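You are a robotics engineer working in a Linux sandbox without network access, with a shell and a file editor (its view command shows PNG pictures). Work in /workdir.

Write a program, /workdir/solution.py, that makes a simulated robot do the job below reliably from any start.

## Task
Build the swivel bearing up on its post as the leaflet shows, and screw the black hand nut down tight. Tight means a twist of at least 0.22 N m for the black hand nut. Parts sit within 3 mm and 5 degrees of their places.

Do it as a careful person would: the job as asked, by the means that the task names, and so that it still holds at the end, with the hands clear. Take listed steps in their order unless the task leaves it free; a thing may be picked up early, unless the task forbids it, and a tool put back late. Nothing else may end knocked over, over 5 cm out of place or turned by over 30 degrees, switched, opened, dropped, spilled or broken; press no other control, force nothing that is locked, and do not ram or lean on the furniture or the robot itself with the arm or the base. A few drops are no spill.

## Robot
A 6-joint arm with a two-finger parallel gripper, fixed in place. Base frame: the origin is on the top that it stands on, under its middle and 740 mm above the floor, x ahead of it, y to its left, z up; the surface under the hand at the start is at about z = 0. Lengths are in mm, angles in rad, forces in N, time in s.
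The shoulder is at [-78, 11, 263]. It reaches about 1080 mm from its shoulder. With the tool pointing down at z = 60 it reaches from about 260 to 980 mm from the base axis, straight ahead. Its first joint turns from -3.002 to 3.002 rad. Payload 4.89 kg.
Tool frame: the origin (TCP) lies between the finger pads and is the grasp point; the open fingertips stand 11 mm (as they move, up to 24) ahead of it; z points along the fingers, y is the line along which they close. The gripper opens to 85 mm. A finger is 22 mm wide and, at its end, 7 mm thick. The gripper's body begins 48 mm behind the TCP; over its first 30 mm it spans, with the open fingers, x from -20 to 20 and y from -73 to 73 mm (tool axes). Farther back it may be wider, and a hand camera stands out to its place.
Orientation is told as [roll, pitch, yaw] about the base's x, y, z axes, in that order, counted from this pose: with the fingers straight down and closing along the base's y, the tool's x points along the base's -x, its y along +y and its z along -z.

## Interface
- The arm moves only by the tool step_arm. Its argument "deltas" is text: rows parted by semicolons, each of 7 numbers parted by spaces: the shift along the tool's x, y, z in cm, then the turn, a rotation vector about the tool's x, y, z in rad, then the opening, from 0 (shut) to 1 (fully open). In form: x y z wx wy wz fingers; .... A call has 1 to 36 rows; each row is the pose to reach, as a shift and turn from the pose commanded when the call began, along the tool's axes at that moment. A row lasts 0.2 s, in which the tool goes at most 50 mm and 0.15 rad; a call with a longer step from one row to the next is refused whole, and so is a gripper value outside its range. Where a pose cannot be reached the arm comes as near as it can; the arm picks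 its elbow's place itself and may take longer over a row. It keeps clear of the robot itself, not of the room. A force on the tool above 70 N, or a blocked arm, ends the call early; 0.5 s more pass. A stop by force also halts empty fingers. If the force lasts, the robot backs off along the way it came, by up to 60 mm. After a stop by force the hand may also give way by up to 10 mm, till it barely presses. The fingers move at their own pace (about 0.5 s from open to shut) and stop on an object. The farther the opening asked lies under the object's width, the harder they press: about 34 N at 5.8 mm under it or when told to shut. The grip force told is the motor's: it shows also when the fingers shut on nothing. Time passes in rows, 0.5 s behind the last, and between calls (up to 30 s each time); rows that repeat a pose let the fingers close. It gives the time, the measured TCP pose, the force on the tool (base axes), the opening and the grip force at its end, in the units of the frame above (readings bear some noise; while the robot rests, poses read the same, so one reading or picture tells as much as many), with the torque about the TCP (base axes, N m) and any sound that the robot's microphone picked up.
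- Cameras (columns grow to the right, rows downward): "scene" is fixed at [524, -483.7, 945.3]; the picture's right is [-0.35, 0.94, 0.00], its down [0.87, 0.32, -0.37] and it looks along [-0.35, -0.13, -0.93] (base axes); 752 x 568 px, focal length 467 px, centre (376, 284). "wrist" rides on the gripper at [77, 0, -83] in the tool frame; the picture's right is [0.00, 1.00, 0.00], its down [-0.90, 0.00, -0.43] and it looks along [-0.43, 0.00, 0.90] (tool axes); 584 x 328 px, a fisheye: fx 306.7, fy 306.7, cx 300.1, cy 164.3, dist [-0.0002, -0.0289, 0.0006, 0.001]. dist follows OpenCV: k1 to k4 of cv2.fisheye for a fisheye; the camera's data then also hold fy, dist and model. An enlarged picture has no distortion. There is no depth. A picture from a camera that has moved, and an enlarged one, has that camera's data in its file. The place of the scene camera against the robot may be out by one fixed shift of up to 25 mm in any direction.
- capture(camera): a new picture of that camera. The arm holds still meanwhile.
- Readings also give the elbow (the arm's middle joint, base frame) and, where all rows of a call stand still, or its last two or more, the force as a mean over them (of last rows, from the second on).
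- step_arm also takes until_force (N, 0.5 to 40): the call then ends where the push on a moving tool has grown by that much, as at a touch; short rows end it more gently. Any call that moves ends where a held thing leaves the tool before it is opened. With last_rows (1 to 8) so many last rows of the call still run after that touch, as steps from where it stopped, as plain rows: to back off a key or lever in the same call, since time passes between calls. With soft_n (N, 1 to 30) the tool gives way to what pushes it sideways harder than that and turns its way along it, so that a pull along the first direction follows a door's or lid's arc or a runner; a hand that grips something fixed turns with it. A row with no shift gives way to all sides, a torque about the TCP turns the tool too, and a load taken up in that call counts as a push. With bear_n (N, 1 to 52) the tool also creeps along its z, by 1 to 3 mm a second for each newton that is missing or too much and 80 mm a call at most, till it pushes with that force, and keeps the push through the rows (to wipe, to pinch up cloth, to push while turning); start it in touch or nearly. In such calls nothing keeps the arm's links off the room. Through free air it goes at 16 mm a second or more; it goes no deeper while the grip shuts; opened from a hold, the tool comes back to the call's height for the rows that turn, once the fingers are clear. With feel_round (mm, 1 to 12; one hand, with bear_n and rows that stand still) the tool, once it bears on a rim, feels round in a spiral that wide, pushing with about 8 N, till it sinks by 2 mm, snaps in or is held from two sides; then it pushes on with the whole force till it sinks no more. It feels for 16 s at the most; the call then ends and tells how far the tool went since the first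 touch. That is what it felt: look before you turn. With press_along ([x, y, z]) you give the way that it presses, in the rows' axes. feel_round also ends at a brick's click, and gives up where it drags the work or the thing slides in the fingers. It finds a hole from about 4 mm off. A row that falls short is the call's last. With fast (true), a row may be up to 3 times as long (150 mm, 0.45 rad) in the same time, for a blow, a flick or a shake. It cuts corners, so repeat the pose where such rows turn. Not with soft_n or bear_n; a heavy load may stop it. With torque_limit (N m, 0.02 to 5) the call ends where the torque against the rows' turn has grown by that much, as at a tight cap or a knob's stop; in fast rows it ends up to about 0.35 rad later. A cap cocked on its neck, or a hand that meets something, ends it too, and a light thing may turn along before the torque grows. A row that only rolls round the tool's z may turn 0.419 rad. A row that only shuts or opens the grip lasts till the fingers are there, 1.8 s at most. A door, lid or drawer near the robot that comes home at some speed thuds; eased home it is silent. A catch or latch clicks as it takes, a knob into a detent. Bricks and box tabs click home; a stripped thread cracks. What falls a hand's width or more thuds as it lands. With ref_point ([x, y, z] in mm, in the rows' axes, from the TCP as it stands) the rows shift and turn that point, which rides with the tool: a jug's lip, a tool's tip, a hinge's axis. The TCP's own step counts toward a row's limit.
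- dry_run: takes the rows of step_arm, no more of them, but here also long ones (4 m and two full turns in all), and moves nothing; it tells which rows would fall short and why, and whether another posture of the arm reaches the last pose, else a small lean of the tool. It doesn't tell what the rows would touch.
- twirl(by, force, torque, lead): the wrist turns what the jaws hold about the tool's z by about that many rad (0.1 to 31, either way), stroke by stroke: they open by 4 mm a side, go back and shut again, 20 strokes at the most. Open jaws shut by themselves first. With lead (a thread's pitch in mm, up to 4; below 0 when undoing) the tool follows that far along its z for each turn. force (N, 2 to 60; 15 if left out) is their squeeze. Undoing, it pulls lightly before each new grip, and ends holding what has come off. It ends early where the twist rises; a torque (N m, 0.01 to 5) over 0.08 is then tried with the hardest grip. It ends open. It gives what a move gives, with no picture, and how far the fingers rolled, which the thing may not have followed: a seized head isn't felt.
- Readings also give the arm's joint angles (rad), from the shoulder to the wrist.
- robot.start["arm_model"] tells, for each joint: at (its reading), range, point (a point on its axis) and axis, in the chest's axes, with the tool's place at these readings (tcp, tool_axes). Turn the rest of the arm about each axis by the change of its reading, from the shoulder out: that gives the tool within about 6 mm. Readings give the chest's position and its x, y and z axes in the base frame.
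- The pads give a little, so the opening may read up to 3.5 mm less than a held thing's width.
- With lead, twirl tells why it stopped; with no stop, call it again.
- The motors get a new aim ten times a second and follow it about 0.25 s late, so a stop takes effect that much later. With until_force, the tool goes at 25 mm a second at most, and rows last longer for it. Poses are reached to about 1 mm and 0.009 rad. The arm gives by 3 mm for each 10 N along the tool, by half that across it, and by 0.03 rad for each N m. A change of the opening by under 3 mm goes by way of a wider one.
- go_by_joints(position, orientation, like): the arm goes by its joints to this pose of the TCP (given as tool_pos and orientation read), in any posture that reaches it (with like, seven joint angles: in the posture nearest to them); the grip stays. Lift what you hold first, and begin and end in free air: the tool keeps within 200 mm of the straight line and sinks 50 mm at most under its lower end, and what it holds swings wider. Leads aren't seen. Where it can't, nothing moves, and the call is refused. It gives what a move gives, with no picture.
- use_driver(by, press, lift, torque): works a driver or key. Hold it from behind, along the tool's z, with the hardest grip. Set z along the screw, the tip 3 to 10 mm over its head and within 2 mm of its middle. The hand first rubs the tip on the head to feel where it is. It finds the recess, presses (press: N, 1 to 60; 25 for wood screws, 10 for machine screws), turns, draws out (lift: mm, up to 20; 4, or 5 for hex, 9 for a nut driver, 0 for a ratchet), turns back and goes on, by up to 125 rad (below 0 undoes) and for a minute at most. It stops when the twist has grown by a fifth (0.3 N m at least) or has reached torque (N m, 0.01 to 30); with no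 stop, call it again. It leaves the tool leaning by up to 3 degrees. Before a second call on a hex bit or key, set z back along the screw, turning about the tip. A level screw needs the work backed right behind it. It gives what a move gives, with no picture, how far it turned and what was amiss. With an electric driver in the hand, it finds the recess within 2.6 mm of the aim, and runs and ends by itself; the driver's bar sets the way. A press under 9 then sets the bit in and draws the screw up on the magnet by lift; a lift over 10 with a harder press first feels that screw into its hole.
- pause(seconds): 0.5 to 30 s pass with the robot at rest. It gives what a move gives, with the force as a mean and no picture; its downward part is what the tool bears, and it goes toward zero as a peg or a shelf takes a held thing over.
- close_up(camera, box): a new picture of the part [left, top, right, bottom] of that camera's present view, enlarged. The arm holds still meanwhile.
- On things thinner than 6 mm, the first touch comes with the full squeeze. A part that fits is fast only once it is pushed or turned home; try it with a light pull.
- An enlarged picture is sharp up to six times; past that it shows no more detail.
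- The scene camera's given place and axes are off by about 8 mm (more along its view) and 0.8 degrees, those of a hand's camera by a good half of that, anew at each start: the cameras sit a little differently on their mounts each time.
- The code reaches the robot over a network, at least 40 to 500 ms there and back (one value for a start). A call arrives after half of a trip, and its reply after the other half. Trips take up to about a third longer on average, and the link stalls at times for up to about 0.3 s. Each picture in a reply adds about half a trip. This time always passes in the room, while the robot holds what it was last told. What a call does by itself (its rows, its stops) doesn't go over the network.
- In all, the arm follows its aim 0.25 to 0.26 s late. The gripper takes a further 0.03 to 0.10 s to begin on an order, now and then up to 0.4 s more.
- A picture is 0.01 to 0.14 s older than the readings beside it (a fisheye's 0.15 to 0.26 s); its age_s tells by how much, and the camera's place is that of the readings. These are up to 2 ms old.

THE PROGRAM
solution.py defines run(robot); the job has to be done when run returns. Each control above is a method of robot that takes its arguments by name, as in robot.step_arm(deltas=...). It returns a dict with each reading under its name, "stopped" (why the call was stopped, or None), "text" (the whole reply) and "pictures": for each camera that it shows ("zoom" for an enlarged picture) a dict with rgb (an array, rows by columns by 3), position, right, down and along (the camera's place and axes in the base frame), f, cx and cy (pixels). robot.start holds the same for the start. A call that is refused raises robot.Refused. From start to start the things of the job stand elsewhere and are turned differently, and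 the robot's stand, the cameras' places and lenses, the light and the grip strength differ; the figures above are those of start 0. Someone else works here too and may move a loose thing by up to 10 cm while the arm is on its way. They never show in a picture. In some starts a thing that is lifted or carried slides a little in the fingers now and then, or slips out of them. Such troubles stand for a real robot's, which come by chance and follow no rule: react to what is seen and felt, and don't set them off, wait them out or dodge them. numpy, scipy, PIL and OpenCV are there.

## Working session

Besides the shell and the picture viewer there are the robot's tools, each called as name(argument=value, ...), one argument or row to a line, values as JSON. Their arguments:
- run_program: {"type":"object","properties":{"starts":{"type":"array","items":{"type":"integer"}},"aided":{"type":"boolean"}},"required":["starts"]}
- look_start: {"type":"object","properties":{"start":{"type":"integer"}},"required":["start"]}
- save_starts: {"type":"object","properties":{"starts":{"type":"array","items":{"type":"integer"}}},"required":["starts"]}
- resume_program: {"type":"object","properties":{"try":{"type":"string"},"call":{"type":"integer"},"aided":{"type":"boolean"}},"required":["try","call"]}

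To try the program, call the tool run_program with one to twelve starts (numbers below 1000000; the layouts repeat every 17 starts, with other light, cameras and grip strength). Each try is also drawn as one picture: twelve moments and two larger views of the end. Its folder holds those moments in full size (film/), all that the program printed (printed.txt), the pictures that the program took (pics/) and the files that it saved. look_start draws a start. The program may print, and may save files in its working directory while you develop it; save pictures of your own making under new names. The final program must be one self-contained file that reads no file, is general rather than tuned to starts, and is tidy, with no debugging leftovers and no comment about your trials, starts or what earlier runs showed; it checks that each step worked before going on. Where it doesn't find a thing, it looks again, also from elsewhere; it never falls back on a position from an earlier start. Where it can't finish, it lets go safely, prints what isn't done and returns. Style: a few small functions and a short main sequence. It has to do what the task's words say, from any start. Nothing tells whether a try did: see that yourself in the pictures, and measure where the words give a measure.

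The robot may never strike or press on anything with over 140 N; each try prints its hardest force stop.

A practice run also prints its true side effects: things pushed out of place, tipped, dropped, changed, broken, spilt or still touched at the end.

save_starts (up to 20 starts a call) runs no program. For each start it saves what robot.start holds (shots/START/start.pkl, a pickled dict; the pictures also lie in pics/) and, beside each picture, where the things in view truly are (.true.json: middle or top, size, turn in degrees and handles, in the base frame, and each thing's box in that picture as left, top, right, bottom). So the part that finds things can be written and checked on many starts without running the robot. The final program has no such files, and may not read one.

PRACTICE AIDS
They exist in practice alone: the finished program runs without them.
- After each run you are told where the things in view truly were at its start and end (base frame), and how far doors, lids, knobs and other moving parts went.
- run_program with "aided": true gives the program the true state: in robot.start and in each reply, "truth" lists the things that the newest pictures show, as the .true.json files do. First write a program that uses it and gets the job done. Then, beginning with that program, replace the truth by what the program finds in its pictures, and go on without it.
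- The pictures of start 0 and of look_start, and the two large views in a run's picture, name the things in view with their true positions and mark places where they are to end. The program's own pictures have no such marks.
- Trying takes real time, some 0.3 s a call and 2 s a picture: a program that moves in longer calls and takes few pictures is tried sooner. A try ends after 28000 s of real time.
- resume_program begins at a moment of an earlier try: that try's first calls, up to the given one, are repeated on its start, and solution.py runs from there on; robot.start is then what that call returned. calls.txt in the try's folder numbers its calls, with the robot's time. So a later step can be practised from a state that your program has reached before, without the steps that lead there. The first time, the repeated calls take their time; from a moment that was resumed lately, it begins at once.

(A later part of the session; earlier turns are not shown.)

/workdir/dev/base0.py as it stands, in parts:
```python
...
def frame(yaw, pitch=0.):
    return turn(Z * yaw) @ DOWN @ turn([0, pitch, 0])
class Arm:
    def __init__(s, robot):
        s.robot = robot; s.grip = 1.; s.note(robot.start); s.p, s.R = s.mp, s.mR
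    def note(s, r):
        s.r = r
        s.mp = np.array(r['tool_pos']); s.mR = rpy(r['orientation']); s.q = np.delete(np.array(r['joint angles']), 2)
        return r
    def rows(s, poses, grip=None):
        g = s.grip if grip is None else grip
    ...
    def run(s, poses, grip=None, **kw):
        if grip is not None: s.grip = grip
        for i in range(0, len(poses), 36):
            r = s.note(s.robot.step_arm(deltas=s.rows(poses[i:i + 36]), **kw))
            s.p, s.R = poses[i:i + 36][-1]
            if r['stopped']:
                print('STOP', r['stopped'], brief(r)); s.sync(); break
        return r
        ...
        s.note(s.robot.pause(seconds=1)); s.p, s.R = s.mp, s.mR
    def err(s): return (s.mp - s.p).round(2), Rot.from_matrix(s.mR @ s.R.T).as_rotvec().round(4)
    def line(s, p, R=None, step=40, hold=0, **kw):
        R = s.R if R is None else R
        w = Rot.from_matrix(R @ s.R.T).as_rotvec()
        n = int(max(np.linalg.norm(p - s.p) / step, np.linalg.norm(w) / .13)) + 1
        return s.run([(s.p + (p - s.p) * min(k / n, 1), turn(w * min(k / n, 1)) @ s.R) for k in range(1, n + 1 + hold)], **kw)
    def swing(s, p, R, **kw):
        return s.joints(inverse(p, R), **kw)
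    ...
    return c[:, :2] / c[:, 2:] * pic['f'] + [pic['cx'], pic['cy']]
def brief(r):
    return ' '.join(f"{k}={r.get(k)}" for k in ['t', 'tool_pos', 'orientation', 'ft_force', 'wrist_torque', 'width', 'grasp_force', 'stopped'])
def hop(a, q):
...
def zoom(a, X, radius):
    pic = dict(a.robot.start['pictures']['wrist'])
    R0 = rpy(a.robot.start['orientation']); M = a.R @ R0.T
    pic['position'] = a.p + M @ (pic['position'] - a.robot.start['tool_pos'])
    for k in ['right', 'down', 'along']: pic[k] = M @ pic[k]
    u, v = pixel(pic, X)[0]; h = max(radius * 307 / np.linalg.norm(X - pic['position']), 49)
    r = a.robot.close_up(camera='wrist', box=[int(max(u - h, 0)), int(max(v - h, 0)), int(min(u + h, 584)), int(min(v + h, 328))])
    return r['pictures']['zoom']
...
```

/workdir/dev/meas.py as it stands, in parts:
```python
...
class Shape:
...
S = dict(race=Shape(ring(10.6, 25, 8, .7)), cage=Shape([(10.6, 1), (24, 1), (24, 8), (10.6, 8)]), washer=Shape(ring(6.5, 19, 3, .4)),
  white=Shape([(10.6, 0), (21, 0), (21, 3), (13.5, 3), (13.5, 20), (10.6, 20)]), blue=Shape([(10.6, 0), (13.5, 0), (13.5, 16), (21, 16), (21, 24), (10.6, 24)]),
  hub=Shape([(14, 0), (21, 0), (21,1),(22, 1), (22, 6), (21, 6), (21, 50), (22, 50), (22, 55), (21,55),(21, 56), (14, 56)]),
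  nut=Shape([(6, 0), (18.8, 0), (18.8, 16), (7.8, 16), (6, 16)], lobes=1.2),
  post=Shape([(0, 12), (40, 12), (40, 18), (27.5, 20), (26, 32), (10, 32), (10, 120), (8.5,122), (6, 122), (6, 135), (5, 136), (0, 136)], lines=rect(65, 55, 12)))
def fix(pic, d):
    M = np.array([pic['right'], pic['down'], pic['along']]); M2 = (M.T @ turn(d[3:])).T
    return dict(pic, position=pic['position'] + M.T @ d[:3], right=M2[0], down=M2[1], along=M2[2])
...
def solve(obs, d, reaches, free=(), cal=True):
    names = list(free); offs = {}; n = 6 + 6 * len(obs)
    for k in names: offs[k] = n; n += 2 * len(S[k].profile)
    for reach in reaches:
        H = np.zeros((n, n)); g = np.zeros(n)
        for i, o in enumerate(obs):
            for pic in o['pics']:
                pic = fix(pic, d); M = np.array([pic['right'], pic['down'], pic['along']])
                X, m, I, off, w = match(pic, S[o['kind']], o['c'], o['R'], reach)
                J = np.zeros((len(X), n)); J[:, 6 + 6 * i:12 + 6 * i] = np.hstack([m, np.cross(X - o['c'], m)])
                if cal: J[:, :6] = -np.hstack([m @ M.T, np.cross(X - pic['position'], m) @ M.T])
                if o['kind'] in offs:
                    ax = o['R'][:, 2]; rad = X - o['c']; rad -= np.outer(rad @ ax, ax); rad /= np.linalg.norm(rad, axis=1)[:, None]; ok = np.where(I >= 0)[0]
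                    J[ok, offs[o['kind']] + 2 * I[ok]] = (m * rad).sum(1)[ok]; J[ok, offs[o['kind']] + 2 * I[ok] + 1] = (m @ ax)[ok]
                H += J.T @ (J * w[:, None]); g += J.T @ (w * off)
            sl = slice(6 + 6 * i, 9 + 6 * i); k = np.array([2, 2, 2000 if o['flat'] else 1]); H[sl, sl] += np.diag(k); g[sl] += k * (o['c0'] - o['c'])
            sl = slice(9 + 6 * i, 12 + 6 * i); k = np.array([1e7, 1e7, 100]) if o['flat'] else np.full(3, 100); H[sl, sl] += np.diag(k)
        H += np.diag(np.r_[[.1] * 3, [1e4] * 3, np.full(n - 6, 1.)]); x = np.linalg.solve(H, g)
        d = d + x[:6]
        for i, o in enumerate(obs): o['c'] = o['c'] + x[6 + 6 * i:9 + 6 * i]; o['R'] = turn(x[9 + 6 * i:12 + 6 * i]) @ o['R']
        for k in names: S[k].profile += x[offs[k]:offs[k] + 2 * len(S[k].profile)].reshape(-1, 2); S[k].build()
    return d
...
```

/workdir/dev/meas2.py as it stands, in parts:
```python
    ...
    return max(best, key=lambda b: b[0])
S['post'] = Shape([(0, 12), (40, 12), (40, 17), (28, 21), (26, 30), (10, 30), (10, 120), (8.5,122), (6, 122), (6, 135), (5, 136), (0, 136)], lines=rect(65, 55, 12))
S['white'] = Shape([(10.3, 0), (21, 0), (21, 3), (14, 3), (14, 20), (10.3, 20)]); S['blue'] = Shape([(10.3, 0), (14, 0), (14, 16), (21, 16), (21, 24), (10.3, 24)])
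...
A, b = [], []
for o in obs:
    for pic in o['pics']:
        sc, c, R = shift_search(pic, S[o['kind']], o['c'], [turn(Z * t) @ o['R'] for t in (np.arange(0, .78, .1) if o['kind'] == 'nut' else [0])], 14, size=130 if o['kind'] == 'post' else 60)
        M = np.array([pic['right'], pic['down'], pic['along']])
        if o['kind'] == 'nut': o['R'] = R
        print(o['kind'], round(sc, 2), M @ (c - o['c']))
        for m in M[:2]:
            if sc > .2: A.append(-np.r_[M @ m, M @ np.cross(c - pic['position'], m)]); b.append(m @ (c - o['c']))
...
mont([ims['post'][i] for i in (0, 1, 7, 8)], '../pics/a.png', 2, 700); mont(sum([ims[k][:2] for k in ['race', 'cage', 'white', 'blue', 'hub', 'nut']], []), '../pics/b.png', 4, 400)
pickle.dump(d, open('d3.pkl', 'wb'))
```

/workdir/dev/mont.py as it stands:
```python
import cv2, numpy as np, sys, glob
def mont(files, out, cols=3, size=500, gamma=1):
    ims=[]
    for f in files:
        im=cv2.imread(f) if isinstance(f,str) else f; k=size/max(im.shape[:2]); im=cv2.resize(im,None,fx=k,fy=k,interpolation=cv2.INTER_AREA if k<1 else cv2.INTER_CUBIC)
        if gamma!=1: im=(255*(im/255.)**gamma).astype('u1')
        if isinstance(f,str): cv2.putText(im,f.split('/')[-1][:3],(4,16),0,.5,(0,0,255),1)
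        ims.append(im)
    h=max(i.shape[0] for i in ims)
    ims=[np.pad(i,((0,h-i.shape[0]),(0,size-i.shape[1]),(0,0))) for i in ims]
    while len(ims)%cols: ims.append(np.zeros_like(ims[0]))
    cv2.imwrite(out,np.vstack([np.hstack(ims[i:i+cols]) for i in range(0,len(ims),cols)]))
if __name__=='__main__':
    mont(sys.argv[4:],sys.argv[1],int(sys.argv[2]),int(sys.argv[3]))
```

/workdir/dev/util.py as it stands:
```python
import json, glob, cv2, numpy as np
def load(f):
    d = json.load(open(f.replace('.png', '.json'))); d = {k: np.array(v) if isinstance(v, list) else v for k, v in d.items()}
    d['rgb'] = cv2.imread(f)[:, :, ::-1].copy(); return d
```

View /workdir/pics/a.png

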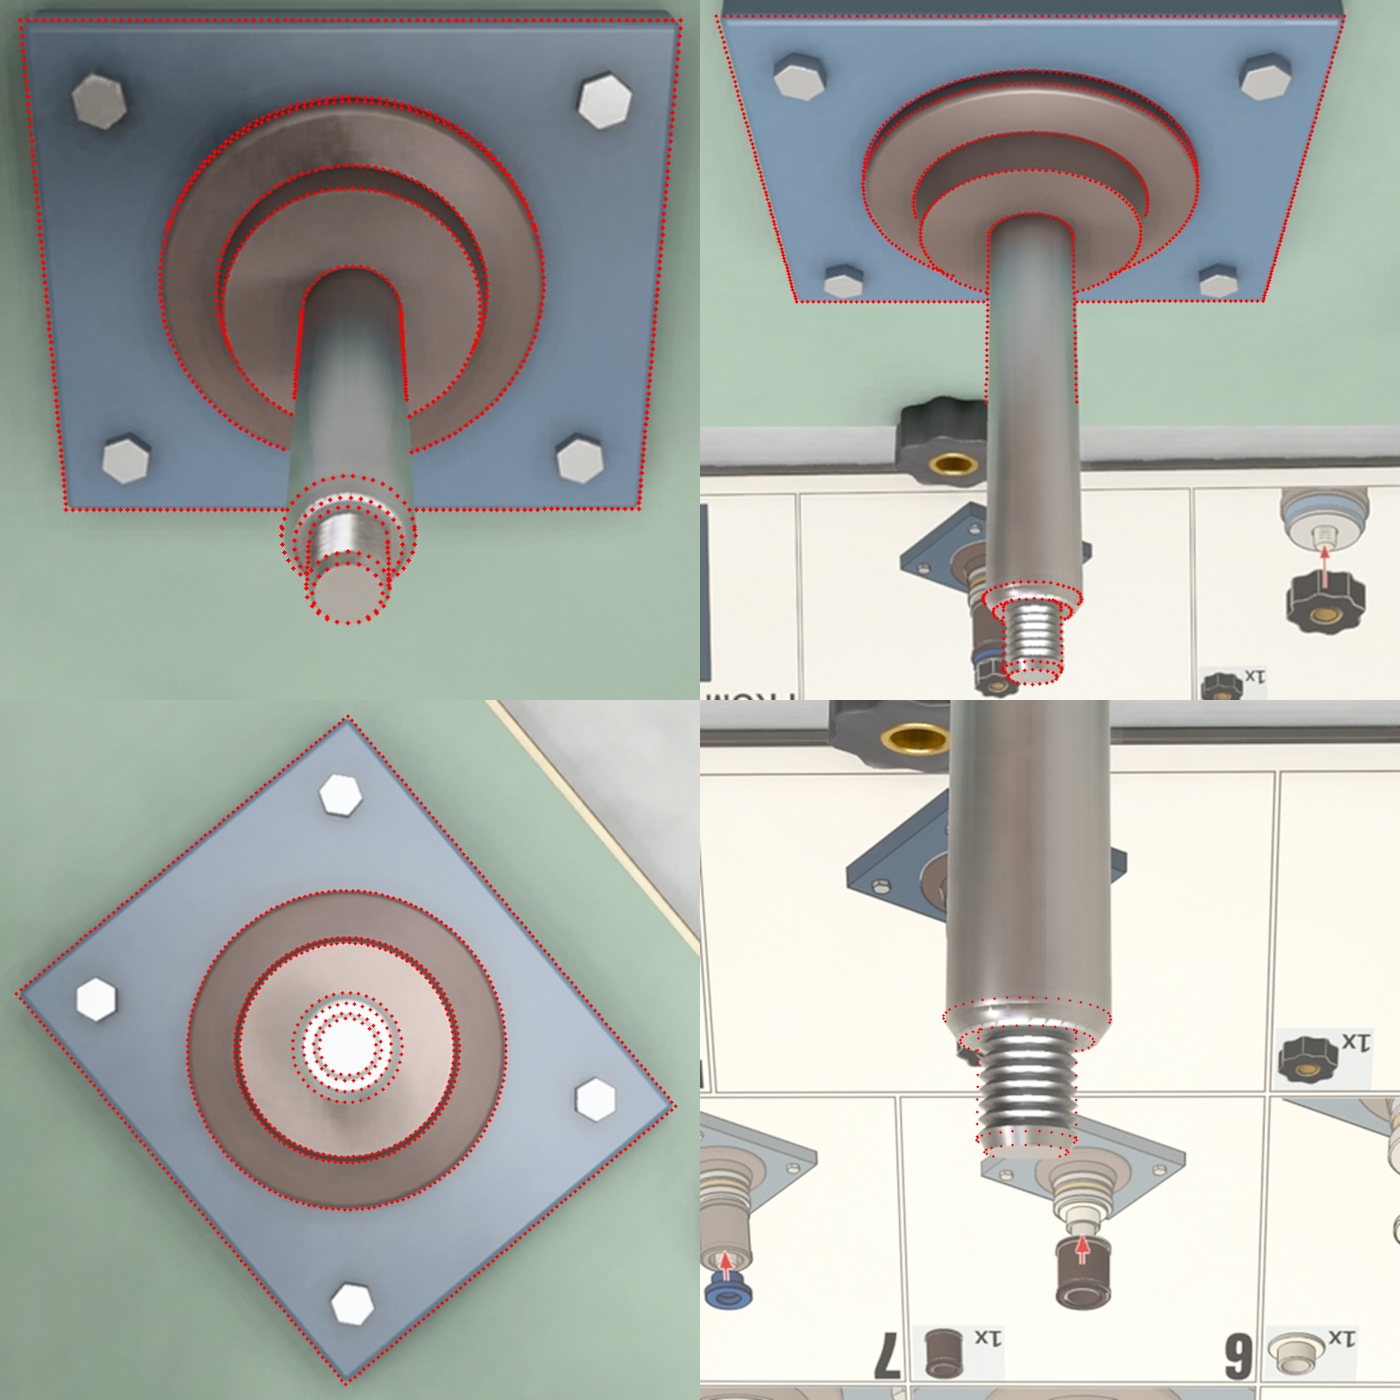

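View /workdir/pics/b.png

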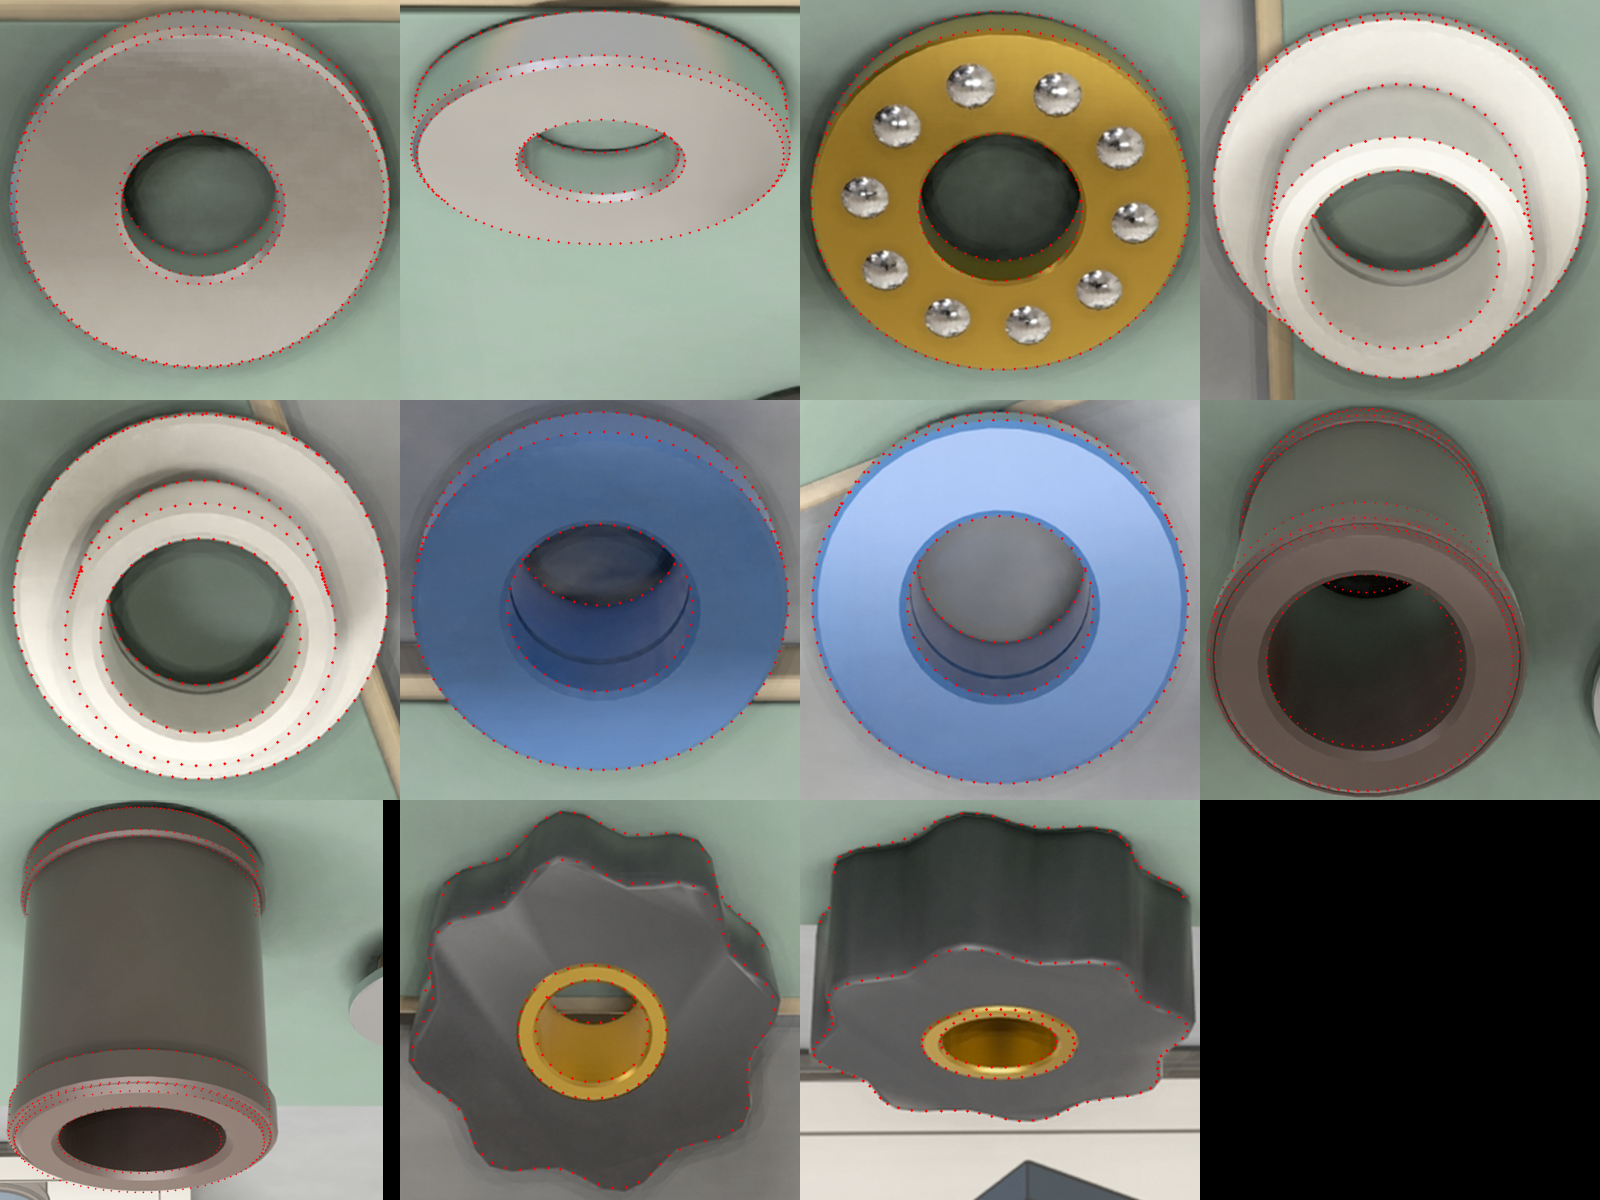

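```bash
cd /workdir/dev; python3 - <<'E'
s=open('meas.py').read()
s=s.replace("        H += np.diag(np.r_[[.1] * 3","""        for k in names:
            for i, (r, z) in enumerate(S[k].profile):
                if abs(z - round(z)) < 1e-3 and round(z) in TOPS[k]: H[offs[k] + 2 * i + 1, offs[k] + 2 * i + 1] += 1e8
        H += np.diag(np.r_[[.1] * 3""").replace("def fix(pic","TOPS = dict(race=(0,8),cage=(),washer=(0,3),white=(0,20),blue=(0,24),hub=(0,56),nut=(0,),post=(136,30))\ndef fix(pic")
open('meas.py','w').write(s)
s=open('meas2.py').read()
i=s.index("S['post'] ="); j=s.index("KIND =")
s=s[:i]+"""S['post'] = Shape([(0, 14), (40, 14), (40, 17.5), (28, 21), (26, 30), (10, 30), (10, 119.5), (8,122), (6, 122), (6, 134.5), (4.9, 136), (0, 136)], lines=[])
S['race'] = Shape([(10.4,.8),(25,.8),(25,7.2),(24.2,8),(11.2,8),(10.4,7.2)])
S['cage'] = Shape([(10.4,1.5),(24,1.5),(24,7.5),(23.4,8),(11,8),(10.4,7.5)])
S['white'] = Shape([(10.4, .5), (21, .5), (21, 2.5), (20.5,3),(14, 3.5), (14, 19.2), (13.2,20),(11.2,20),(10.4, 19.2)]); S['blue'] = Shape([(10.4, .8), (14, .8), (14, 16), (21, 16.8), (21, 23.2),(20.2,24),(11.2,24), (10.4, 23.2)])
S['hub'] = Shape([(14.3, 1), (22.3, .8), (22.3, 5.8), (21, 6.3), (21, 49.7), (22.3, 50.2), (22.3, 55.2), (20,56),(15.5, 56), (14.3, 55)])
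S['nut'] = Shape([(6.2,0),(19,0),(19,15.8),(8.1,16.2),(6.2,15.8)],lobes=1.2)
"""+s[j:]
s=s.replace("        print(o['kind'], round(sc, 2), M @ (c - o['c']))\n","")
s=s.replace("pickle.dump(d,","""for o in obs:
    for p in o['pics']:
        o1 = dict(o, pics=[p], c0=o['c'], flat=False); solve([o1], d, [.7,.5,.4,.4], cal=False); M = np.array([p['right'], p['down'], p['along']])
        print(o['kind'], M @ (o1['c'] - o['c']), np.degrees(o1['R'][:2, 2]))
pickle.dump(d,""")
open('meas2.py','w').write(s)
E
python3 meas2.py
```

```text
[ 0.66  1.73 -0.01] [-0.24  0.3   0.  ] 0.6746653746556743
[ 0.6   1.7  -0.67] [-0.23  0.32 -0.21]
[ 0.6   1.76 -0.9 ] [-0.21  0.32 -0.27]
[ 0.57  1.68 -0.7 ] [-0.21  0.33 -0.31]
nut [ 444.68 -364.48   11.  ] [0. 0. 1.] -123.97390516391759
blue [ 341.77 -104.55    0.  ] [0. 0. 1.] 0.08568317547558531
cage [ 278.84 -219.38   11.  ] [ 0. -0.  1.] -0.49378683607083707
hub [ 628.29 -265.01   11.  ] [ 0. -0.  1.] 4.697488362412502
race [ 580.6  -146.48   11.  ] [ 0. -0.  1.] -3.4740218009961157
race [583.36  45.78  -0.01] [ 0. -0.  1.] -5.833410080997651
post [ 470.35 -210.61   11.  ] [0. 0. 1.] -4.022058922090577
white [ 186.58 -334.62   11.  ] [-0. -0.  1.] 1.189177354964648
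race [[10.7, 0.0], [24.8, 0.4], [24.9, 6.9], [24.1, 8.0], [11.2, 8.0], [10.4, 6.9]]
cage [[10.4, 2.1], [23.8, 1.4], [23.8, 7.8], [23.4, 8.5], [10.7, 8.8], [10.3, 7.9]]
washer [[6.9, 0.0], [18.6, 0.0], [19.0, 0.4], [19.0, 2.6], [18.6, 3.0], [6.9, 3.0], [6.5, 2.6], [6.5, 0.4]]
white [[10.4, 0.4], [20.9, 0.7], [21.0, 2.9], [21.0, 2.9], [13.9, 3.8], [14.0, 19.0], [13.2, 20.0], [11.1, 20.0], [10.3, 19.1]]
blue [[10.4, 0.8], [14.0, 0.8], [14.0, 16.0], [20.9, 17.0], [20.9, 23.4], [20.1, 24.0], [11.1, 24.0], [10.3, 23.5]]
hub [[14.2, 0.7], [22.4, 0.7], [22.4, 5.7], [21.3, 6.1], [21.0, 49.7], [22.3, 49.0], [22.3, 55.0], [20.4, 56.0], [15.4, 56.0], [14.4, 54.5]]
nut [[6.3, 0.0], [19.4, -0.0], [19.2, 15.4], [8.1, 15.9], [6.2, 15.5]]
post [[0.0, 14.0], [40.1, 13.6], [40.0, 17.1], [28.0, 20.7], [26.0, 30.0], [10.0, 30.0], [10.1, 118.9], [8.0, 121.9], [5.8, 122.5], [5.9, 133.2], [4.9, 136.0], [0.0, 136.0]]
nut [ 0.03  0.2  -0.01] [ 0.19 -0.06]
nut [ 0.1  -0.04 -0.11] [ 0.16 -0.15]
nut [ 0.01  0.01 -0.18] [0.17 0.28]
nut [ 0.01 -0.2   0.06] [0.51 0.07]
blue [-0.13  0.06 -0.11] [0.17 0.07]
blue [ 0.07 -0.04 -0.02] [0.37 0.07]
cage [-0.01 -0.01 -0.15] [ 0.29 -0.22]
hub [-0.08 -0.   -0.26] [ 0.18 -0.17]
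hub [-0.11 -0.04  0.12] [0.43 0.12]
hub [0.05 0.13 0.02] [ 0.04 -0.23]
hub [-0.01  0.03 -0.27] [ 0.01 -0.3 ]
race [-0.05  0.06 -0.1 ] [ 0.03 -0.41]
race [ 0.17 -0.17  0.11] [ 0.17 -0.35]
race [-0.03  0.09 -0.14] [-0.15 -0.28]
race [-0.01 -0.19  0.21] [ 0.38 -0.03]
race [ 0.03 -0.04  0.06] [ 0.06 -0.48]
race [ 0.05 -0.15  0.02] [ 0.26 -0.24]
race [ 0.03 -0.02 -0.11] [0.44 0.22]
race [-0.14 -0.2   0.14] [0.07 0.09]
post [ 0.24 -0.   -0.03] [0.15 0.07]
post [ 0.38 -0.26 -0.19] [0.19 0.  ]
post [-0.05  0.22 -0.12] [ 0.03 -0.07]
post [-0.07 -0.07  0.18] [0.01 0.11]
post [-0.24  0.09  0.  ] [0.01 0.12]
post [-0.06  0.03 -0.05] [ 0.15 -0.12]
post [-0.09  0.2   0.24] [-0.13  0.  ]
post [-0.02 -0.04  0.18] [ 0.17 -0.05]
post [ 0.04  0.12 -0.1 ] [0.21 0.18]
white [-0.02  0.01  0.04] [0.16 0.06]
white [-0.   -0.01 -0.02] [0.02 0.03]
```

```bash
cd /workdir/dev; python3 - <<'E'
s=open('base0.py').read()
i=s.index("            s.p, s.R = poses[i:i + 36][-1]"); j=s.index("        return r\n    def sync")
s=s[:i]+"""            s.p, s.R = s.mp, s.mR
            if r['stopped']:
                print('STOP', r['stopped']); break
"""+s[j:]
s=s.replace("    def err(s)","""    def settle(s, p, R, n=4, tol=.25):
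        for k in range(n):
            s.line(p, R, hold=2)
            e = np.linalg.norm(s.mp - p); print('   settle', (s.mp - p).round(2), Rot.from_matrix(s.mR @ R.T).as_rotvec().round(4))
            if e < tol: break
    def fingers(s, w, hold=3):
        return s.line(s.p, hold=hold, grip=w / 85)
    def err(s)""")
s=s.replace("def brief(r):\n    return ' '.join(f\"{k}={r.get(k)}\" for k in ['t', 'tool_pos', 'orientation', 'ft_force', 'wrist_torque', 'width', 'grasp_force', 'stopped'])",
"def brief(r):\n    return ' '.join(f\"{k}={v}\" for k, v in r.items() if k not in ['text', 'truth', 'pictures', 'joint angles', 'elbow', 'chest position', 'chest axes'] and not k.startswith('joints allow'))")
open('base0.py','w').write(s)
E
cat base0.py > ../solution.py; cat >> ../solution.py <<'E'
np.set_printoptions(precision=4, suppress=True)
def tip(w): return 11 + .92 * (np.sqrt(57.15 ** 2 - (w / 2 - 4.6) ** 2) - 42.8)
def run(robot):
    a = Arm(robot)
    R = frame(-1.57)
    a.swing(np.array([450., 0, 200]), R)
    for w in [85, 60, 50, 40, 28, 0]:
        a.line(np.array([450., 0, 32]), R); a.fingers(w)
        r = a.line(np.array([450., 0, 5]), R, step=1, until_force=3); print(w, tip(w), brief(r))
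    a.line(np.array([450., 0, 200]), R)
    post = np.array([470.4, -210.5, 0])
    for name, xy, ztip, w, foot, seat in [('race', [580.6, -146.5], 12, 50, 11, 41), ('cage', [278.8, -219.4], 12, 48, 11, 49), ('race', [583.4, 45.8], 1, 50, 0, 58),
                    ('white', [186.6, -334.6], 16, 28, 11, 66), ('hub', [628.3, -265], 45, 44, 11, 69), ('blue', [341.8, -104.5], 17, 42, 0, 109), ('washer', [690.4, -295.5], 17, 38, 20, 133), ('nut', [444.7, -364.5], 15, 39, 11, 136)]:
        print('=====', name)
        R = frame(-1.57); z = ztip + tip(w)
        if name == 'cage': R = frame(-1.57, .0); R = frame(3.0 - 2 * np.pi + 1)
        if name == 'nut': R = frame(-1.57)
        a.swing(np.array([*xy, 220.]), R, grip=(w + 14) / 85); a.settle(np.array([*xy, z + 30]), R)
        r = a.line(np.array([*xy, z]), R, step=4, until_force=5, hold=1); print(brief(r))
        print(brief(a.fingers(0)))
        print(brief(a.line(np.array([*xy, 220.]), R)))
        R = frame(-1.57); off = z - foot
        a.swing(post + [0, 0, 220], R); a.settle(post + [0, 0, 151 + off], R)
        zoom(a, a.p + a.R[:, 2] * 20, 45)
        end = max(seat + off - 2, 147 - 44)
        r = a.line(post + [0, 0, end], R, step=4, until_force=8, hold=1); print('down', end, brief(r))
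        if name == 'nut': break
        print(brief(a.fingers(w + 12)))
        r = a.line(post + [0, 0, 220], R); r = robot.capture(camera='scene')
        print([(t['name'], t['centre'], t['tilt']) for t in r['truth'] if abs(t['centre'][0] - 470) < 20])
    for k in range(4):
        r = a.note(robot.twirl(by=20, torque=.3, lead=1.75)); print(brief(r))
        r2 = robot.capture(camera='scene'); print([(t['name'], t['centre'], t['yaw']) for t in r2['truth'] if 'nut' in t['name']])
        if r['stopped']: break
    a.p, a.R = a.mp, a.mR
    a.line(a.p + [0, 0, 80], grip=.7)
E
```

```text
(no output)
```

run_program(
  starts=[3],
  aided=true,
)

```text
start 3: the program ran to its end; ended at 411 s after 168 calls; force stops 0; side effects: none; picture: runs/011_start3/film.png
truly, at the start (base frame, mm): steel bearing race middle [580.0, -146.0, 15.0], turned -9.0 degrees; brass ball cage middle [278.0, -219.0, 16.0], turned -78.0 degrees; steel bearing race middle [583.0, 46.0, 4.0], turned -24.0 degrees; white lower bush middle [186.0, -334.0, 21.0], turned 46.0 degrees; brown swivel hub middle [628.0, -265.0, 39.0], turned 140.0 degrees; blue upper bush middle [341.0, -104.0, 12.0], turned -45.0 degrees; wide top washer middle [690.0, -295.0, 22.0], turned 0.0 degrees; black hand nut middle [444.0, -364.0, 19.0], turned -125.0 degrees; swivel leaflet middle [434.0, -514.0, 133.0], turned -179.0 degrees; swivel job board middle [470.0, -245.0, 13.0], turned -180.0 degrees; swivel post middle [470.0, -210.0, 79.0], turned -180.0 degrees
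truly, at the end (base frame, mm): steel bearing race middle [470.0, -210.0, 45.0], turned -15.0 degrees; brass ball cage middle [470.0, -210.0, 54.0], turned -45.0 degrees; steel bearing race middle [470.0, -210.0, 62.0], turned -24.0 degrees; white lower bush middle [470.0, -210.0, 76.0], turned 42.0 degrees; brown swivel hub middle [560.0, -313.0, 39.0], turned 140.0 degrees; blue upper bush middle [470.0, -210.0, 98.0], turned -48.0 degrees; wide top washer middle [471.0, -210.0, 135.0], turned 0.0 degrees; black hand nut middle [470.0, -210.0, 144.0], turned 8.0 degrees; swivel post middle [470.0, -210.0, 79.0], turned -179.0 degrees; swivel job board middle [470.0, -245.0, 13.0], turned 180.0 degrees; swivel leaflet middle [434.0, -514.0, 133.0], turned -179.0 degrees
1.3  -1.68] [-0.002  0.002 -0.001]
   settle [ 0.3  -1.6  -0.08] [0.004 0.    0.006]
   settle [ 0.3  -1.6  -0.08] [ 0.004 -0.    -0.002]
   settle [-0.4   0.9   0.92] [-0.009 -0.003 -0.002]
stopped=None t=248.2 tool_pos=[444.0, -365.1, 36.7] orientation=[-0.002, 0.004, -1.567] ft_force=[-0.9, -1.3, -0.1] wrist_torque=[0.0, 0.0, 0.01] width=53.5 grasp_force=0.1
stopped=None t=249.9 tool_pos=[444.1, -365.2, 37.0] orientation=[-0.002, 0.004, -1.567] ft_force=[0.4, 1.3, 1.2] mean force=[0.06, 0.13, 0.29] wrist_torque=[-0.05, -0.01, 0.0] width=39.6 grasp_force=43.7
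stopped=None t=251.7 tool_pos=[445.7, -365.2, 220.6] orientation=[-0.002, 0.004, -1.567] ft_force=[0.1, -0.8, -0.6] wrist_torque=[0.03, 0.02, -0.05] width=39.6 grasp_force=43.4
   settle [-0.8  -1.1  -0.38] [ 0.    -0.002  0.003]
   settle [-0.3   0.1  -0.48] [ 0.    -0.002  0.003]
   settle [ 0.2  -0.3  -0.68] [-0.    -0.002 -0.006]
   settle [1.   0.1  0.22] [0.003 0.007 0.002]
STOP stopped in row 3: the force on the tool changed by as much as was asked; the commanded pose now lies on the row's line, as far along as the tool got
down 160.38359830416312 stopped=stopped in row 3: the force on the tool changed by as much as was asked; the commanded pose now lies on the row's line, as far along as the tool got t=260.0 tool_pos=[470.1, -209.3, 171.1] orientation=[-0.003, 0.0, -1.567] ft_force=[-3.1, -0.8, -2.5] wrist_torque=[-0.06, 0.01, 0.0] width=38.3 grasp_force=39.8 stopped in row 3=the force on the tool changed by as much as was asked; the commanded pose now lies on the row's line, as far along as the tool got
stopped=None t=322.2 tool_pos=[469.5, -210.0, 169.1] orientation=[-0.016, -0.003, 2.948] ft_force=[-0.3, 0.0, 0.1] mean force=[0.1, 0.05, 0.0] wrist_torque=[0.0, -0.02, -0.04] width=57.6 grasp_force=0.0 fingers rolled=17.453 strokes=7
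[('black hand nut', [470.0, -210.0, 149.0], -56.0)]
stopped=None t=385.8 tool_pos=[469.2, -209.4, 164.5] orientation=[-0.012, -0.003, 2.938] ft_force=[-0.5, 0.1, -0.7] mean force=[0.3, -0.1, -0.27] wrist_torque=[0.03, 0.01, 0.01] width=57.6 grasp_force=0.0 fingers rolled=15.708 strokes=6
[('black hand nut', [470.0, -210.0, 145.0], 123.0)]
stopped=the twist at the wrist rose to the torque asked for t=409.8 tool_pos=[469.7, -210.3, 165.0] orientation=[0.012, 0.014, -1.15] ft_force=[0.3, 0.2, 0.0] mean force=[0.16, -0.08, 0.0] wrist_torque=[0.02, -0.02, 0.0] width=57.6 grasp_force=0.1 fingers rolled=1.92 strokes=3
[('black hand nut', [470.0, -210.0, 144.0], 8.0)]
```

```bash
cd /workdir; cut -c1-420 runs/011_start3/printed.txt | sed 's/orientation=/o=/;s/tool_pos/p/;s/wrist_torque/tq/;s/stopped=None //' | head -120
```

```text
STOP stopped in row 28: the force on the tool changed by as much as was asked; the commanded pose now lies on the row's line, as far along as the tool got
85 10.977127702890407 stopped=stopped in row 28: the force on the tool changed by as much as was asked; the commanded pose now lies on the row's line, as far along as the tool got t=12.7 p=[451.5, -0.2, 11.0] o=[-0.002, 0.002, -1.567] ft_force=[1.1, -0.5, 0.2] tq=[-0.01, -0.02, 0.01] width=85.2 grasp_force=0.2 stopped in row 28=the force on the tool changed by as much as was asked; the comm
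STOP stopped in row 16: the force on the tool changed by as much as was asked; the commanded pose now lies on the row's line, as far along as the tool got
60 18.723709765560134 stopped=stopped in row 16: the force on the tool changed by as much as was asked; the commanded pose now lies on the row's line, as far along as the tool got t=19.0 p=[450.1, -0.3, 18.8] o=[0.0, 0.0, -1.572] ft_force=[0.1, -0.4, -0.1] tq=[0.0, -0.03, 0.02] width=60.3 grasp_force=0.0 stopped in row 16=the force on the tool changed by as much as was asked; the commanded 
STOP stopped in row 13: the force on the tool changed by as much as was asked; the commanded pose now lies on the row's line, as far along as the tool got
50 20.73823683617613 stopped=stopped in row 13: the force on the tool changed by as much as was asked; the commanded pose now lies on the row's line, as far along as the tool got t=24.9 p=[449.7, -0.3, 21.0] o=[0.0, 0.0, -1.572] ft_force=[-0.2, -1.0, 0.4] tq=[-0.02, -0.01, -0.04] width=49.9 grasp_force=0.0 stopped in row 13=the force on the tool changed by as much as was asked; the commande
STOP stopped in row 12: the force on the tool changed by as much as was asked; the commanded pose now lies on the row's line, as far along as the tool got
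40 22.257130063230342 stopped=stopped in row 12: the force on the tool changed by as much as was asked; the commanded pose now lies on the row's line, as far along as the tool got t=30.4 p=[451.4, -1.1, 22.5] o=[-0.002, 0.0, -1.564] ft_force=[0.4, 0.4, 0.2] tq=[-0.04, -0.03, -0.01] width=39.9 grasp_force=0.0 stopped in row 12=the force on the tool changed by as much as was asked; the comman
STOP stopped in row 11: the force on the tool changed by as much as was asked; the commanded pose now lies on the row's line, as far along as the tool got
28 23.485914542369144 stopped=stopped in row 11: the force on the tool changed by as much as was asked; the commanded pose now lies on the row's line, as far along as the tool got t=35.9 p=[449.2, 0.6, 23.5] o=[0.0, 0.0, -1.572] ft_force=[-0.3, 0.7, 0.5] tq=[0.02, -0.01, 0.0] width=28.0 grasp_force=0.1 stopped in row 11=the force on the tool changed by as much as was asked; the commanded po
STOP stopped in row 9: the force on the tool changed by as much as was asked; the commanded pose now lies on the row's line, as far along as the tool got
0 24.03140653762596 stopped=stopped in row 9: the force on the tool changed by as much as was asked; the commanded pose now lies on the row's line, as far along as the tool got t=41.0 p=[449.8, -0.6, 24.0] o=[-0.002, 0.0, -1.572] ft_force=[-0.4, -0.3, 0.0] tq=[0.0, 0.0, 0.0] width=0.0 grasp_force=33.5 stopped in row 9=the force on the tool changed by as much as was asked; the commanded pose
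===== race
   settle [0.7  0.8  0.16] [ 0.    -0.002  0.006]
   settle [ 0.1  -0.4   0.26] [-0.007  0.003 -0.003]
   settle [ 0.7  -0.8  -0.14] [ 0.005  0.007 -0.002]
   settle [ 0.   -0.2   0.96] [ 0.    -0.002  0.006]
t=52.6 p=[579.2, -146.9, 31.5] o=[0.0, 0.0, -1.572] ft_force=[0.5, -0.7, -0.8] tq=[-0.03, 0.0, 0.01] width=63.6 grasp_force=0.1
t=54.2 p=[579.5, -146.8, 32.2] o=[0.0, -0.002, -1.572] ft_force=[-0.2, 0.8, 3.1] mean force=[-0.68, 0.33, 2.83] tq=[0.02, 0.05, 0.0] width=49.2 grasp_force=43.9
t=56.1 p=[578.6, -149.1, 221.1] o=[0.003, 0.002, -1.573] ft_force=[0.3, 0.7, -1.1] tq=[-0.03, 0.0, 0.01] width=49.2 grasp_force=43.9
   settle [ 1.9  -1.2   1.76] [-0.005  0.001  0.006]
   settle [ 0.7  -0.2   0.26] [-0.005  0.002 -0.002]
   settle [-0.1  -0.2  -0.64] [ 0.007  0.005 -0.002]
   settle [-0.5  -0.1   0.16] [ 0.001 -0.002  0.007]
down 103 t=67.3 p=[470.3, -210.6, 102.7] o=[0.0, -0.002, -1.572] ft_force=[-1.5, -2.8, -0.4] tq=[-0.08, 0.02, -0.01] width=49.2 grasp_force=43.6
t=69.0 p=[470.9, -210.0, 102.7] o=[0.0, -0.002, -1.572] ft_force=[-0.5, 0.3, -0.2] mean force=[-0.27, -0.27, -0.04] tq=[-0.04, -0.03, -0.01] width=62.5 grasp_force=0.0
[('steel bearing race', [470.0, -210.0, 45.0], 0), ('swivel post', [470.0, -210.0, 79.0], 0), ('swivel job board', [470.0, -245.0, 13.0], 0)]
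===== cage
   settle [ 0.7  -1.1  -1.38] [ 0.      0.     -0.0028]
   settle [ 0.5   0.4  -0.28] [ 0.      0.     -0.0028]
   settle [-0.8   0.4   0.12] [0.     0.     0.0042]
   settle [0.4  0.6  0.22] [ 0.      0.     -0.0028]
t=80.6 p=[279.0, -220.3, 32.3] o=[0.0, 0.0, -2.288] ft_force=[-0.2, 0.4, 0.6] tq=[0.04, -0.02, 0.0] width=62.5 grasp_force=0.0
t=82.2 p=[279.0, -220.5, 32.6] o=[0.0, 0.0, -2.281] ft_force=[0.3, -0.1, 0.7] mean force=[-0.21, 0.24, 1.67] tq=[0.04, 0.01, -0.01] width=47.5 grasp_force=43.5
t=83.9 p=[276.7, -216.8, 218.1] o=[0.0, 0.0, -2.281] ft_force=[0.0, -0.1, -1.5] tq=[0.03, -0.01, 0.02] width=47.5 grasp_force=43.3
   settle [-1.8   2.2  -1.28] [-0.002  0.006  0.001]
   settle [ 1.   -0.3   0.32] [-0.002  0.006  0.001]
   settle [-0.5  -0.5   0.22] [ 0.002 -0.007  0.001]
   settle [ 0.1   0.1  -0.38] [0.005 0.    0.001]
down 103 t=95.9 p=[469.9, -210.5, 103.4] o=[0.003, 0.0, -1.569] ft_force=[1.6, 4.0, -0.3] tq=[0.1, 0.02, 0.03] width=47.5 grasp_force=43.7
t=98.0 p=[469.9, -210.5, 103.0] o=[0.003, 0.0, -1.569] ft_force=[-0.6, -0.1, -0.2] mean force=[-0.04, 0.08, -0.02] tq=[0.01, 0.01, -0.04] width=60.4 grasp_force=0.1
[('steel bearing race', [470.0, -210.0, 45.0], 0), ('brass ball cage', [470.0, -210.0, 54.0], 0), ('swivel post', [470.0, -210.0, 79.0], 0), ('swivel job board', [470.0, -245.0, 13.0], 0)]
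===== race
   settle [2.   5.4  2.26] [ 0.002  0.001 -0.001]
   settle [-0.3  -1.    1.16] [-0.003 -0.005  0.008]
   settle [-0.4  -0.8   0.06] [ 0.002  0.001 -0.001]
   settle [-0.4  -0.8   0.06] [ 0.002  0.001 -0.001]
t=111.4 p=[583.4, 44.9, 21.5] o=[-0.001, 0.002, -1.571] ft_force=[-0.1, 0.1, -0.8] tq=[0.0, -0.03, 0.03] width=64.4 grasp_force=0.0
t=113.2 p=[582.9, 44.8, 21.5] o=[0.004, -0.004, -1.571] ft_force=[0.1, -0.1, 1.0] mean force=[0.03, 0.1, 0.33] tq=[-0.01, 0.02, 0.04] width=49.5 grasp_force=43.7
t=114.9 p=[587.5, 47.6, 220.6] o=[-0.002, 0.0, -1.571] ft_force=[-0.9, 0.5, -1.6] tq=[0.01, -0.02, -0.04] width=49.5 grasp_force=43.7
   settle [-0.1  -0.1   0.26] [-0.     0.003 -0.001]
   settle [ 0.5   0.4  -0.44] [-0.     0.003 -0.001]
   settle [ 0.   -0.4  -0.44] [-0.005 -0.005 -0.001]
   settle [-0.1  -0.8   0.36] [ 0.007 -0.002  0.008]
down 103 t=127.1 p=[470.3, -210.6, 101.9] o=[0.0, -0.004, -1.571] ft_force=[-3.2, -2.1, 0.0] tq=[-0.02, 0.03, -0.01] width=49.5 grasp_force=43.9
t=128.8 p=[470.9, -210.1, 102.0] o=[0.0, -0.004, -1.571] ft_force=[-0.5, 1.7, 0.0] mean force=[-0.15, -0.38, 0.2] tq=[-0.02, 0.01, -0.02] width=62.7 grasp_force=0.1
[('steel bearing race', [470.0, -210.0, 45.0], 0), ('brass ball cage', [470.0, -210.0, 54.0], 0), ('steel bearing race', [470.0, -210.0, 62.0], 0), ('swivel post', [470.0, -210.0, 79.0], 0), ('swivel job board', [470.0, -245.0, 13.0], 0)]
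===== white
   settle [-0.4  -0.1   0.31] [0.004 0.003 0.001]
   settle [-0.4  -0.1   0.31] [0.004 0.003 0.001]
   settle [0.   0.7  0.11] [-0.002 -0.005  0.001]
   settle [0.6  0.4  0.21] [-0.002  0.007 -0.006]
t=140.9 p=[187.8, -333.6, 38.6] o=[0.0, -0.003, -1.567] ft_force=[0.9, 0.2, -0.2] tq=[-0.04, -0.02, -0.01] width=41.8 grasp_force=0.1
t=142.5 p=[188.1, -333.8, 39.2] o=[0.002, -0.003, -1.567] ft_force=[-0.3, 0.0, 1.1] mean force=[-0.26, 0.47, 1.62] tq=[0.04, 0.01, -0.01] width=27.3 grasp_force=43.9
t=144.2 p=[184.7, -333.9, 219.2] o=[0.0, 0.0, -1.576] ft_force=[0.0, 0.7, -0.7] tq=[0.0, 0.02, -0.01] width=27.3 grasp_force=43.8
   settle [-2.9   0.9   4.21] [-0.004  0.002  0.002]
   settle [1.5  0.2  0.31] [ 0.004 -0.004  0.003]
   settle [ 1.6   0.1  -0.79] [-0.003  0.002 -0.006]
   settle [-0.1   0.5   1.11] [-0.003  0.002  0.003]
STOP stopped in row 15: the force on the tool changed by as much as was asked; the commanded pose now lies on the row's line, as far along as the tool got
down 103 stopped=stopped in row 15: the force on the tool changed by as much as was asked; the commanded pose now lies on the row's line, as far along as the tool got t=155.9 p=[469.2, -210.0, 130.0] o=[0.009, 0.004, -1.567] ft_force=[5.4, 1.3, -0.4] tq=[-0.01, -0.03, 0.0] width=27.3 grasp_force=43.4 stopped in row 15=the force on the tool changed by as much as was asked; the commanded pose
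t=157.9 p=[469.2, -209.9, 129.8] o=[0.009, 0.004, -1.567] ft_force=[0.6, 0.1, -0.5] mean force=[0.05, 0.1, -0.06] tq=[-0.02, -0.01, 0.0] width=40.1 grasp_force=0.1
[('steel bearing race', [470.0, -210.0, 45.0], 0), ('brass ball cage', [470.0, -210.0, 54.0], 0), ('steel bearing race', [470.0, -210.0, 62.0], 0), ('white lower bush', [470.0, -210.0, 76.0], 0), ('swivel post', [470.0, -210.0, 79.0], 0), ('swivel job board', [470.0, -245.0, 13.0], 0)]
===== hub
   settle [ 0.   -1.2   0.49] [ 0.002 -0.007  0.003]
   settle [-0.3   0.2   0.69] [-0.007 -0.002 -0.006]
   settle [-0.2   0.1   0.59] [0.005 0.    0.003]
   settle [ 0.4  -0.4  -0.01] [-0.002  0.005  0.003]
t=169.0 p=[628.9, -263.0, 66.7] o=[0.002, 0.002, -1.574] ft_force=[0.4, -0.8, 0.4] tq=[0.02, 0.0, 0.01] width=58.0 grasp_force=0.1
t=170.9 p=[628.9, -263.0, 66.7] o=[0.002, 0.002, -1.574] ft_force=[0.2, -0.5, 0.6] mean force=[0.19, -0.05, -0.19] tq=[0.0, -0.02, 0.0] width=0.0 grasp_force=35.5
t=172.3 p=[627.6, -266.7, 219.8] o=[0.002, 0.002, -1.574] ft_force=[0.4, -1.1, -0.6] tq=[-0.05, -0.03, -0.03] width=0.0 grasp_force=35.4
   settle [-0.3   0.4  -1.11] [-0.002  0.002 -0.002]
   settle [-0.4   0.4   0.49] [-0.002  0.002 -0.002]
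   settle [1.   0.9  0.29] [-0.002  0.002 -0.002]
   settle [ 0.4  -0.2   0.39] [ 0.005 -0.003  0.006]
STOP stopped in row 12: the force on the tool changed by as much as was asked; the commanded pose now lies on the row's line, as far along as the tool got
down 122.70583323321941 stopped=stopped in row 12: the force on the tool changed by as much as was asked; the commanded pose now lies on the row's line, as far along as the tool got t=182.1 p=[470.1, -209.6, 170.7] o=[0.003, 0.005, -1.564] ft_force=[0.8, 0.2, 0.9] tq=[-0.02, 0.0, 0.02] width=0.0 grasp_force=35.7 stopped in row 12=the force on the tool changed by as much as was asked; the co
t=184.0 p=[469.3, -209.6, 170.7] o=[0.004, 0.005, -1.573] ft_force=[0.1, -0.1, 0.0] mean force=[0.01, 0.14, 0.24] tq=[0.02, 0.0, 0.0] width=56.1 grasp_force=0.0
[('steel bearing race', [470.0, -210.0, 45.0], 0), ('brass ball cage', [470.0, -210.0, 54.0], 0), ('steel bearing race', [470.0, -210.0, 62.0], 0), ('white lower bush', [470.0, -210.0, 76.0], 0), ('swivel post', [470.0, -210.0, 79.0], 0), ('swivel job board', [470.0, -245.0, 13.0], 0)]
===== blue
   settle [3.3  2.2  1.31] [ 0.002  0.003 -0.001]
   settle [ 0.2  -0.7   0.01] [ 0.002  0.003 -0.001]
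   settle [-0.4  -1.7  -0.29] [-0.003 -0.003  0.   ]
   settle [-1.2   0.5  -0.29] [-0.003 -0.003  0.   ]
t=194.9 p=[341.3, -105.0, 40.1] o=[-0.004, 0.002, -1.571] ft_force=[-0.5, -0.4, 0.1] tq=[0.0, 0.02, 0.01] width=56.1 grasp_force=0.0
t=196.5 p=[341.2, -104.9, 40.2] o=[-0.005, 0.002, -1.571] ft_force=[0.2, -0.5, 0.3] mean force=[-0.22, 0.14, 0.79] tq=[0.01, 0.05, 0.02] width=40.3 grasp_force=43.2
t=198.3 p=[341.1, -106.8, 221.7] o=[-0.002, 0.0, -1.571] ft_force=[-0.3, -0.9, -0.5] tq=[-0.02, 0.05, 0.0] width=40.3 grasp_force=43.8
   settle [0.   0.2  0.31] [ 0.002 -0.003 -0.001]
   settle [-0.6  -0.6   0.51] [-0.005  0.002 -0.001]
   settle [-0.6  -0.5  -0.39] [ 0.002 -0.004 -0.001]
   settle [-1.2   0.2  -0.39] [ 0.002 -0.004 -0.001]
down 145.99063915728345 t=208.1 p=[470.5, -211.5, 145.6] o=[-0.003, -0.002, -1.571] ft_force=[0.0, -0.1, 0.2] tq=[-0.01, -0.03, 0.01] width=40.3 grasp_force=43.2
t=209.8 p=[470.4, -211.5, 145.6] o=[-0.003, -0.002, -1.571] ft_force=[0.1, -0.2, 0.0] mean force=[-0.21, 0.1, 0.04] tq=[-0.01, -0.01, 0.0] width=54.4 grasp_force=0.0
[('steel bearing race', [470.0, -210.0, 45.0], 0), ('brass ball cage', [470.0, -210.0, 54.0], 0), ('steel bearing race', [470.0, -210.0, 62.0], 0), ('white lower bush', [470.0, -210.0, 76.0], 0), ('blue upper bush', [470.0, -210.0, 98.0], 0), ('swivel post', [470.0, -210.0, 79.0], 0), ('swivel job board', [470.0, -245.0, 13.0], 0)]
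===== washer
   settle [2.2  3.4  1.59] [ 0.002  0.    -0.001]
   settle [-0.6  -0.6   0.59] [ 0.002  0.    -0.001]
   settle [-1.2   0.    0.69] [-0.002 -0.005  0.006]
   settle [ 0.1   0.8  -0.71] [ 0.003  0.002 -0.003]
t=221.1 p=[690.2, -294.0, 40.8] o=[-0.002, 0.003, -1.573] ft_force=[-0.7, 0.3, 0.5] tq=[0.02, 0.0, 0.0] width=52.6 grasp_force=0.1
t=222.9 p=[689.6, -294.2, 41.1] o=[-0.002, -0.007, -1.566] ft_force=[-0.3, -0.7, -0.4] mean force=[0.08, -0.17, 0.19] tq=[0.0, 0.04, -0.02] width=38.1 grasp_force=43.5
t=224.6 p=[690.4, -295.7, 220.4] o=[0.0, 0.004, -1.574] ft_force=[0.1, 0.4, -1.0] tq=[0.02, 0.02, -0.02] width=38.1 grasp_force=43.6
   settle [ 0.   -3.    1.79] [-0.005  0.003  0.004]
   settle [-0.8   0.3   0.09] [ 0.002 -0.001  0.004]
   settle [ 1.1   0.3  -0.01] [ 0.002 -0.002 -0.004]
   settle [-0.3   0.2  -0.11] [-0.005  0.003  0.004]
STOP stopped in row 6: the force on the tool changed by as much as was asked; the commanded pose now lies on the row's line, as far along as the tool got
down 150.50559372503972 stopped=stopped in row 6: the force on the tool changed by as much as was asked; the commanded pose now lies on the row's line, as far along as the tool got t=234.0 p=[470.7, -210.2, 153.9] o=[0.0, 0.003, -1.573] ft_force=[0.4, 0.4, 0.5] tq=[-0.03, 0.0, 0.02] width=38.1 grasp_force=43.6 stopped in row 6=the force on the tool changed by as much as was asked; the comma
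t=235.6 p=[470.7, -210.2, 153.9] o=[0.0, 0.003, -1.573] ft_force=[0.1, 0.1, -0.3] mean force=[-0.05, -0.06, 0.13] tq=[-0.03, 0.02, 0.01] width=50.6 grasp_force=0.1
[('steel bearing race', [470.0, -210.0, 45.0], 0), ('brass ball cage', [470.0, -210.0, 54.0], 0), ('steel bearing race', [470.0, -210.0, 62.0], 0), ('white lower bush', [470.0, -210.0, 76.0], 0), ('blue upper bush', [470.0, -210.0, 98.0], 0), ('wide top washer', [471.0, -210.0, 135.0], 0), ('swivel post', [470.0, -210.0, 79.0], 0), ('swivel job board', [470.0, -245.0, 13.0], 0)]
```

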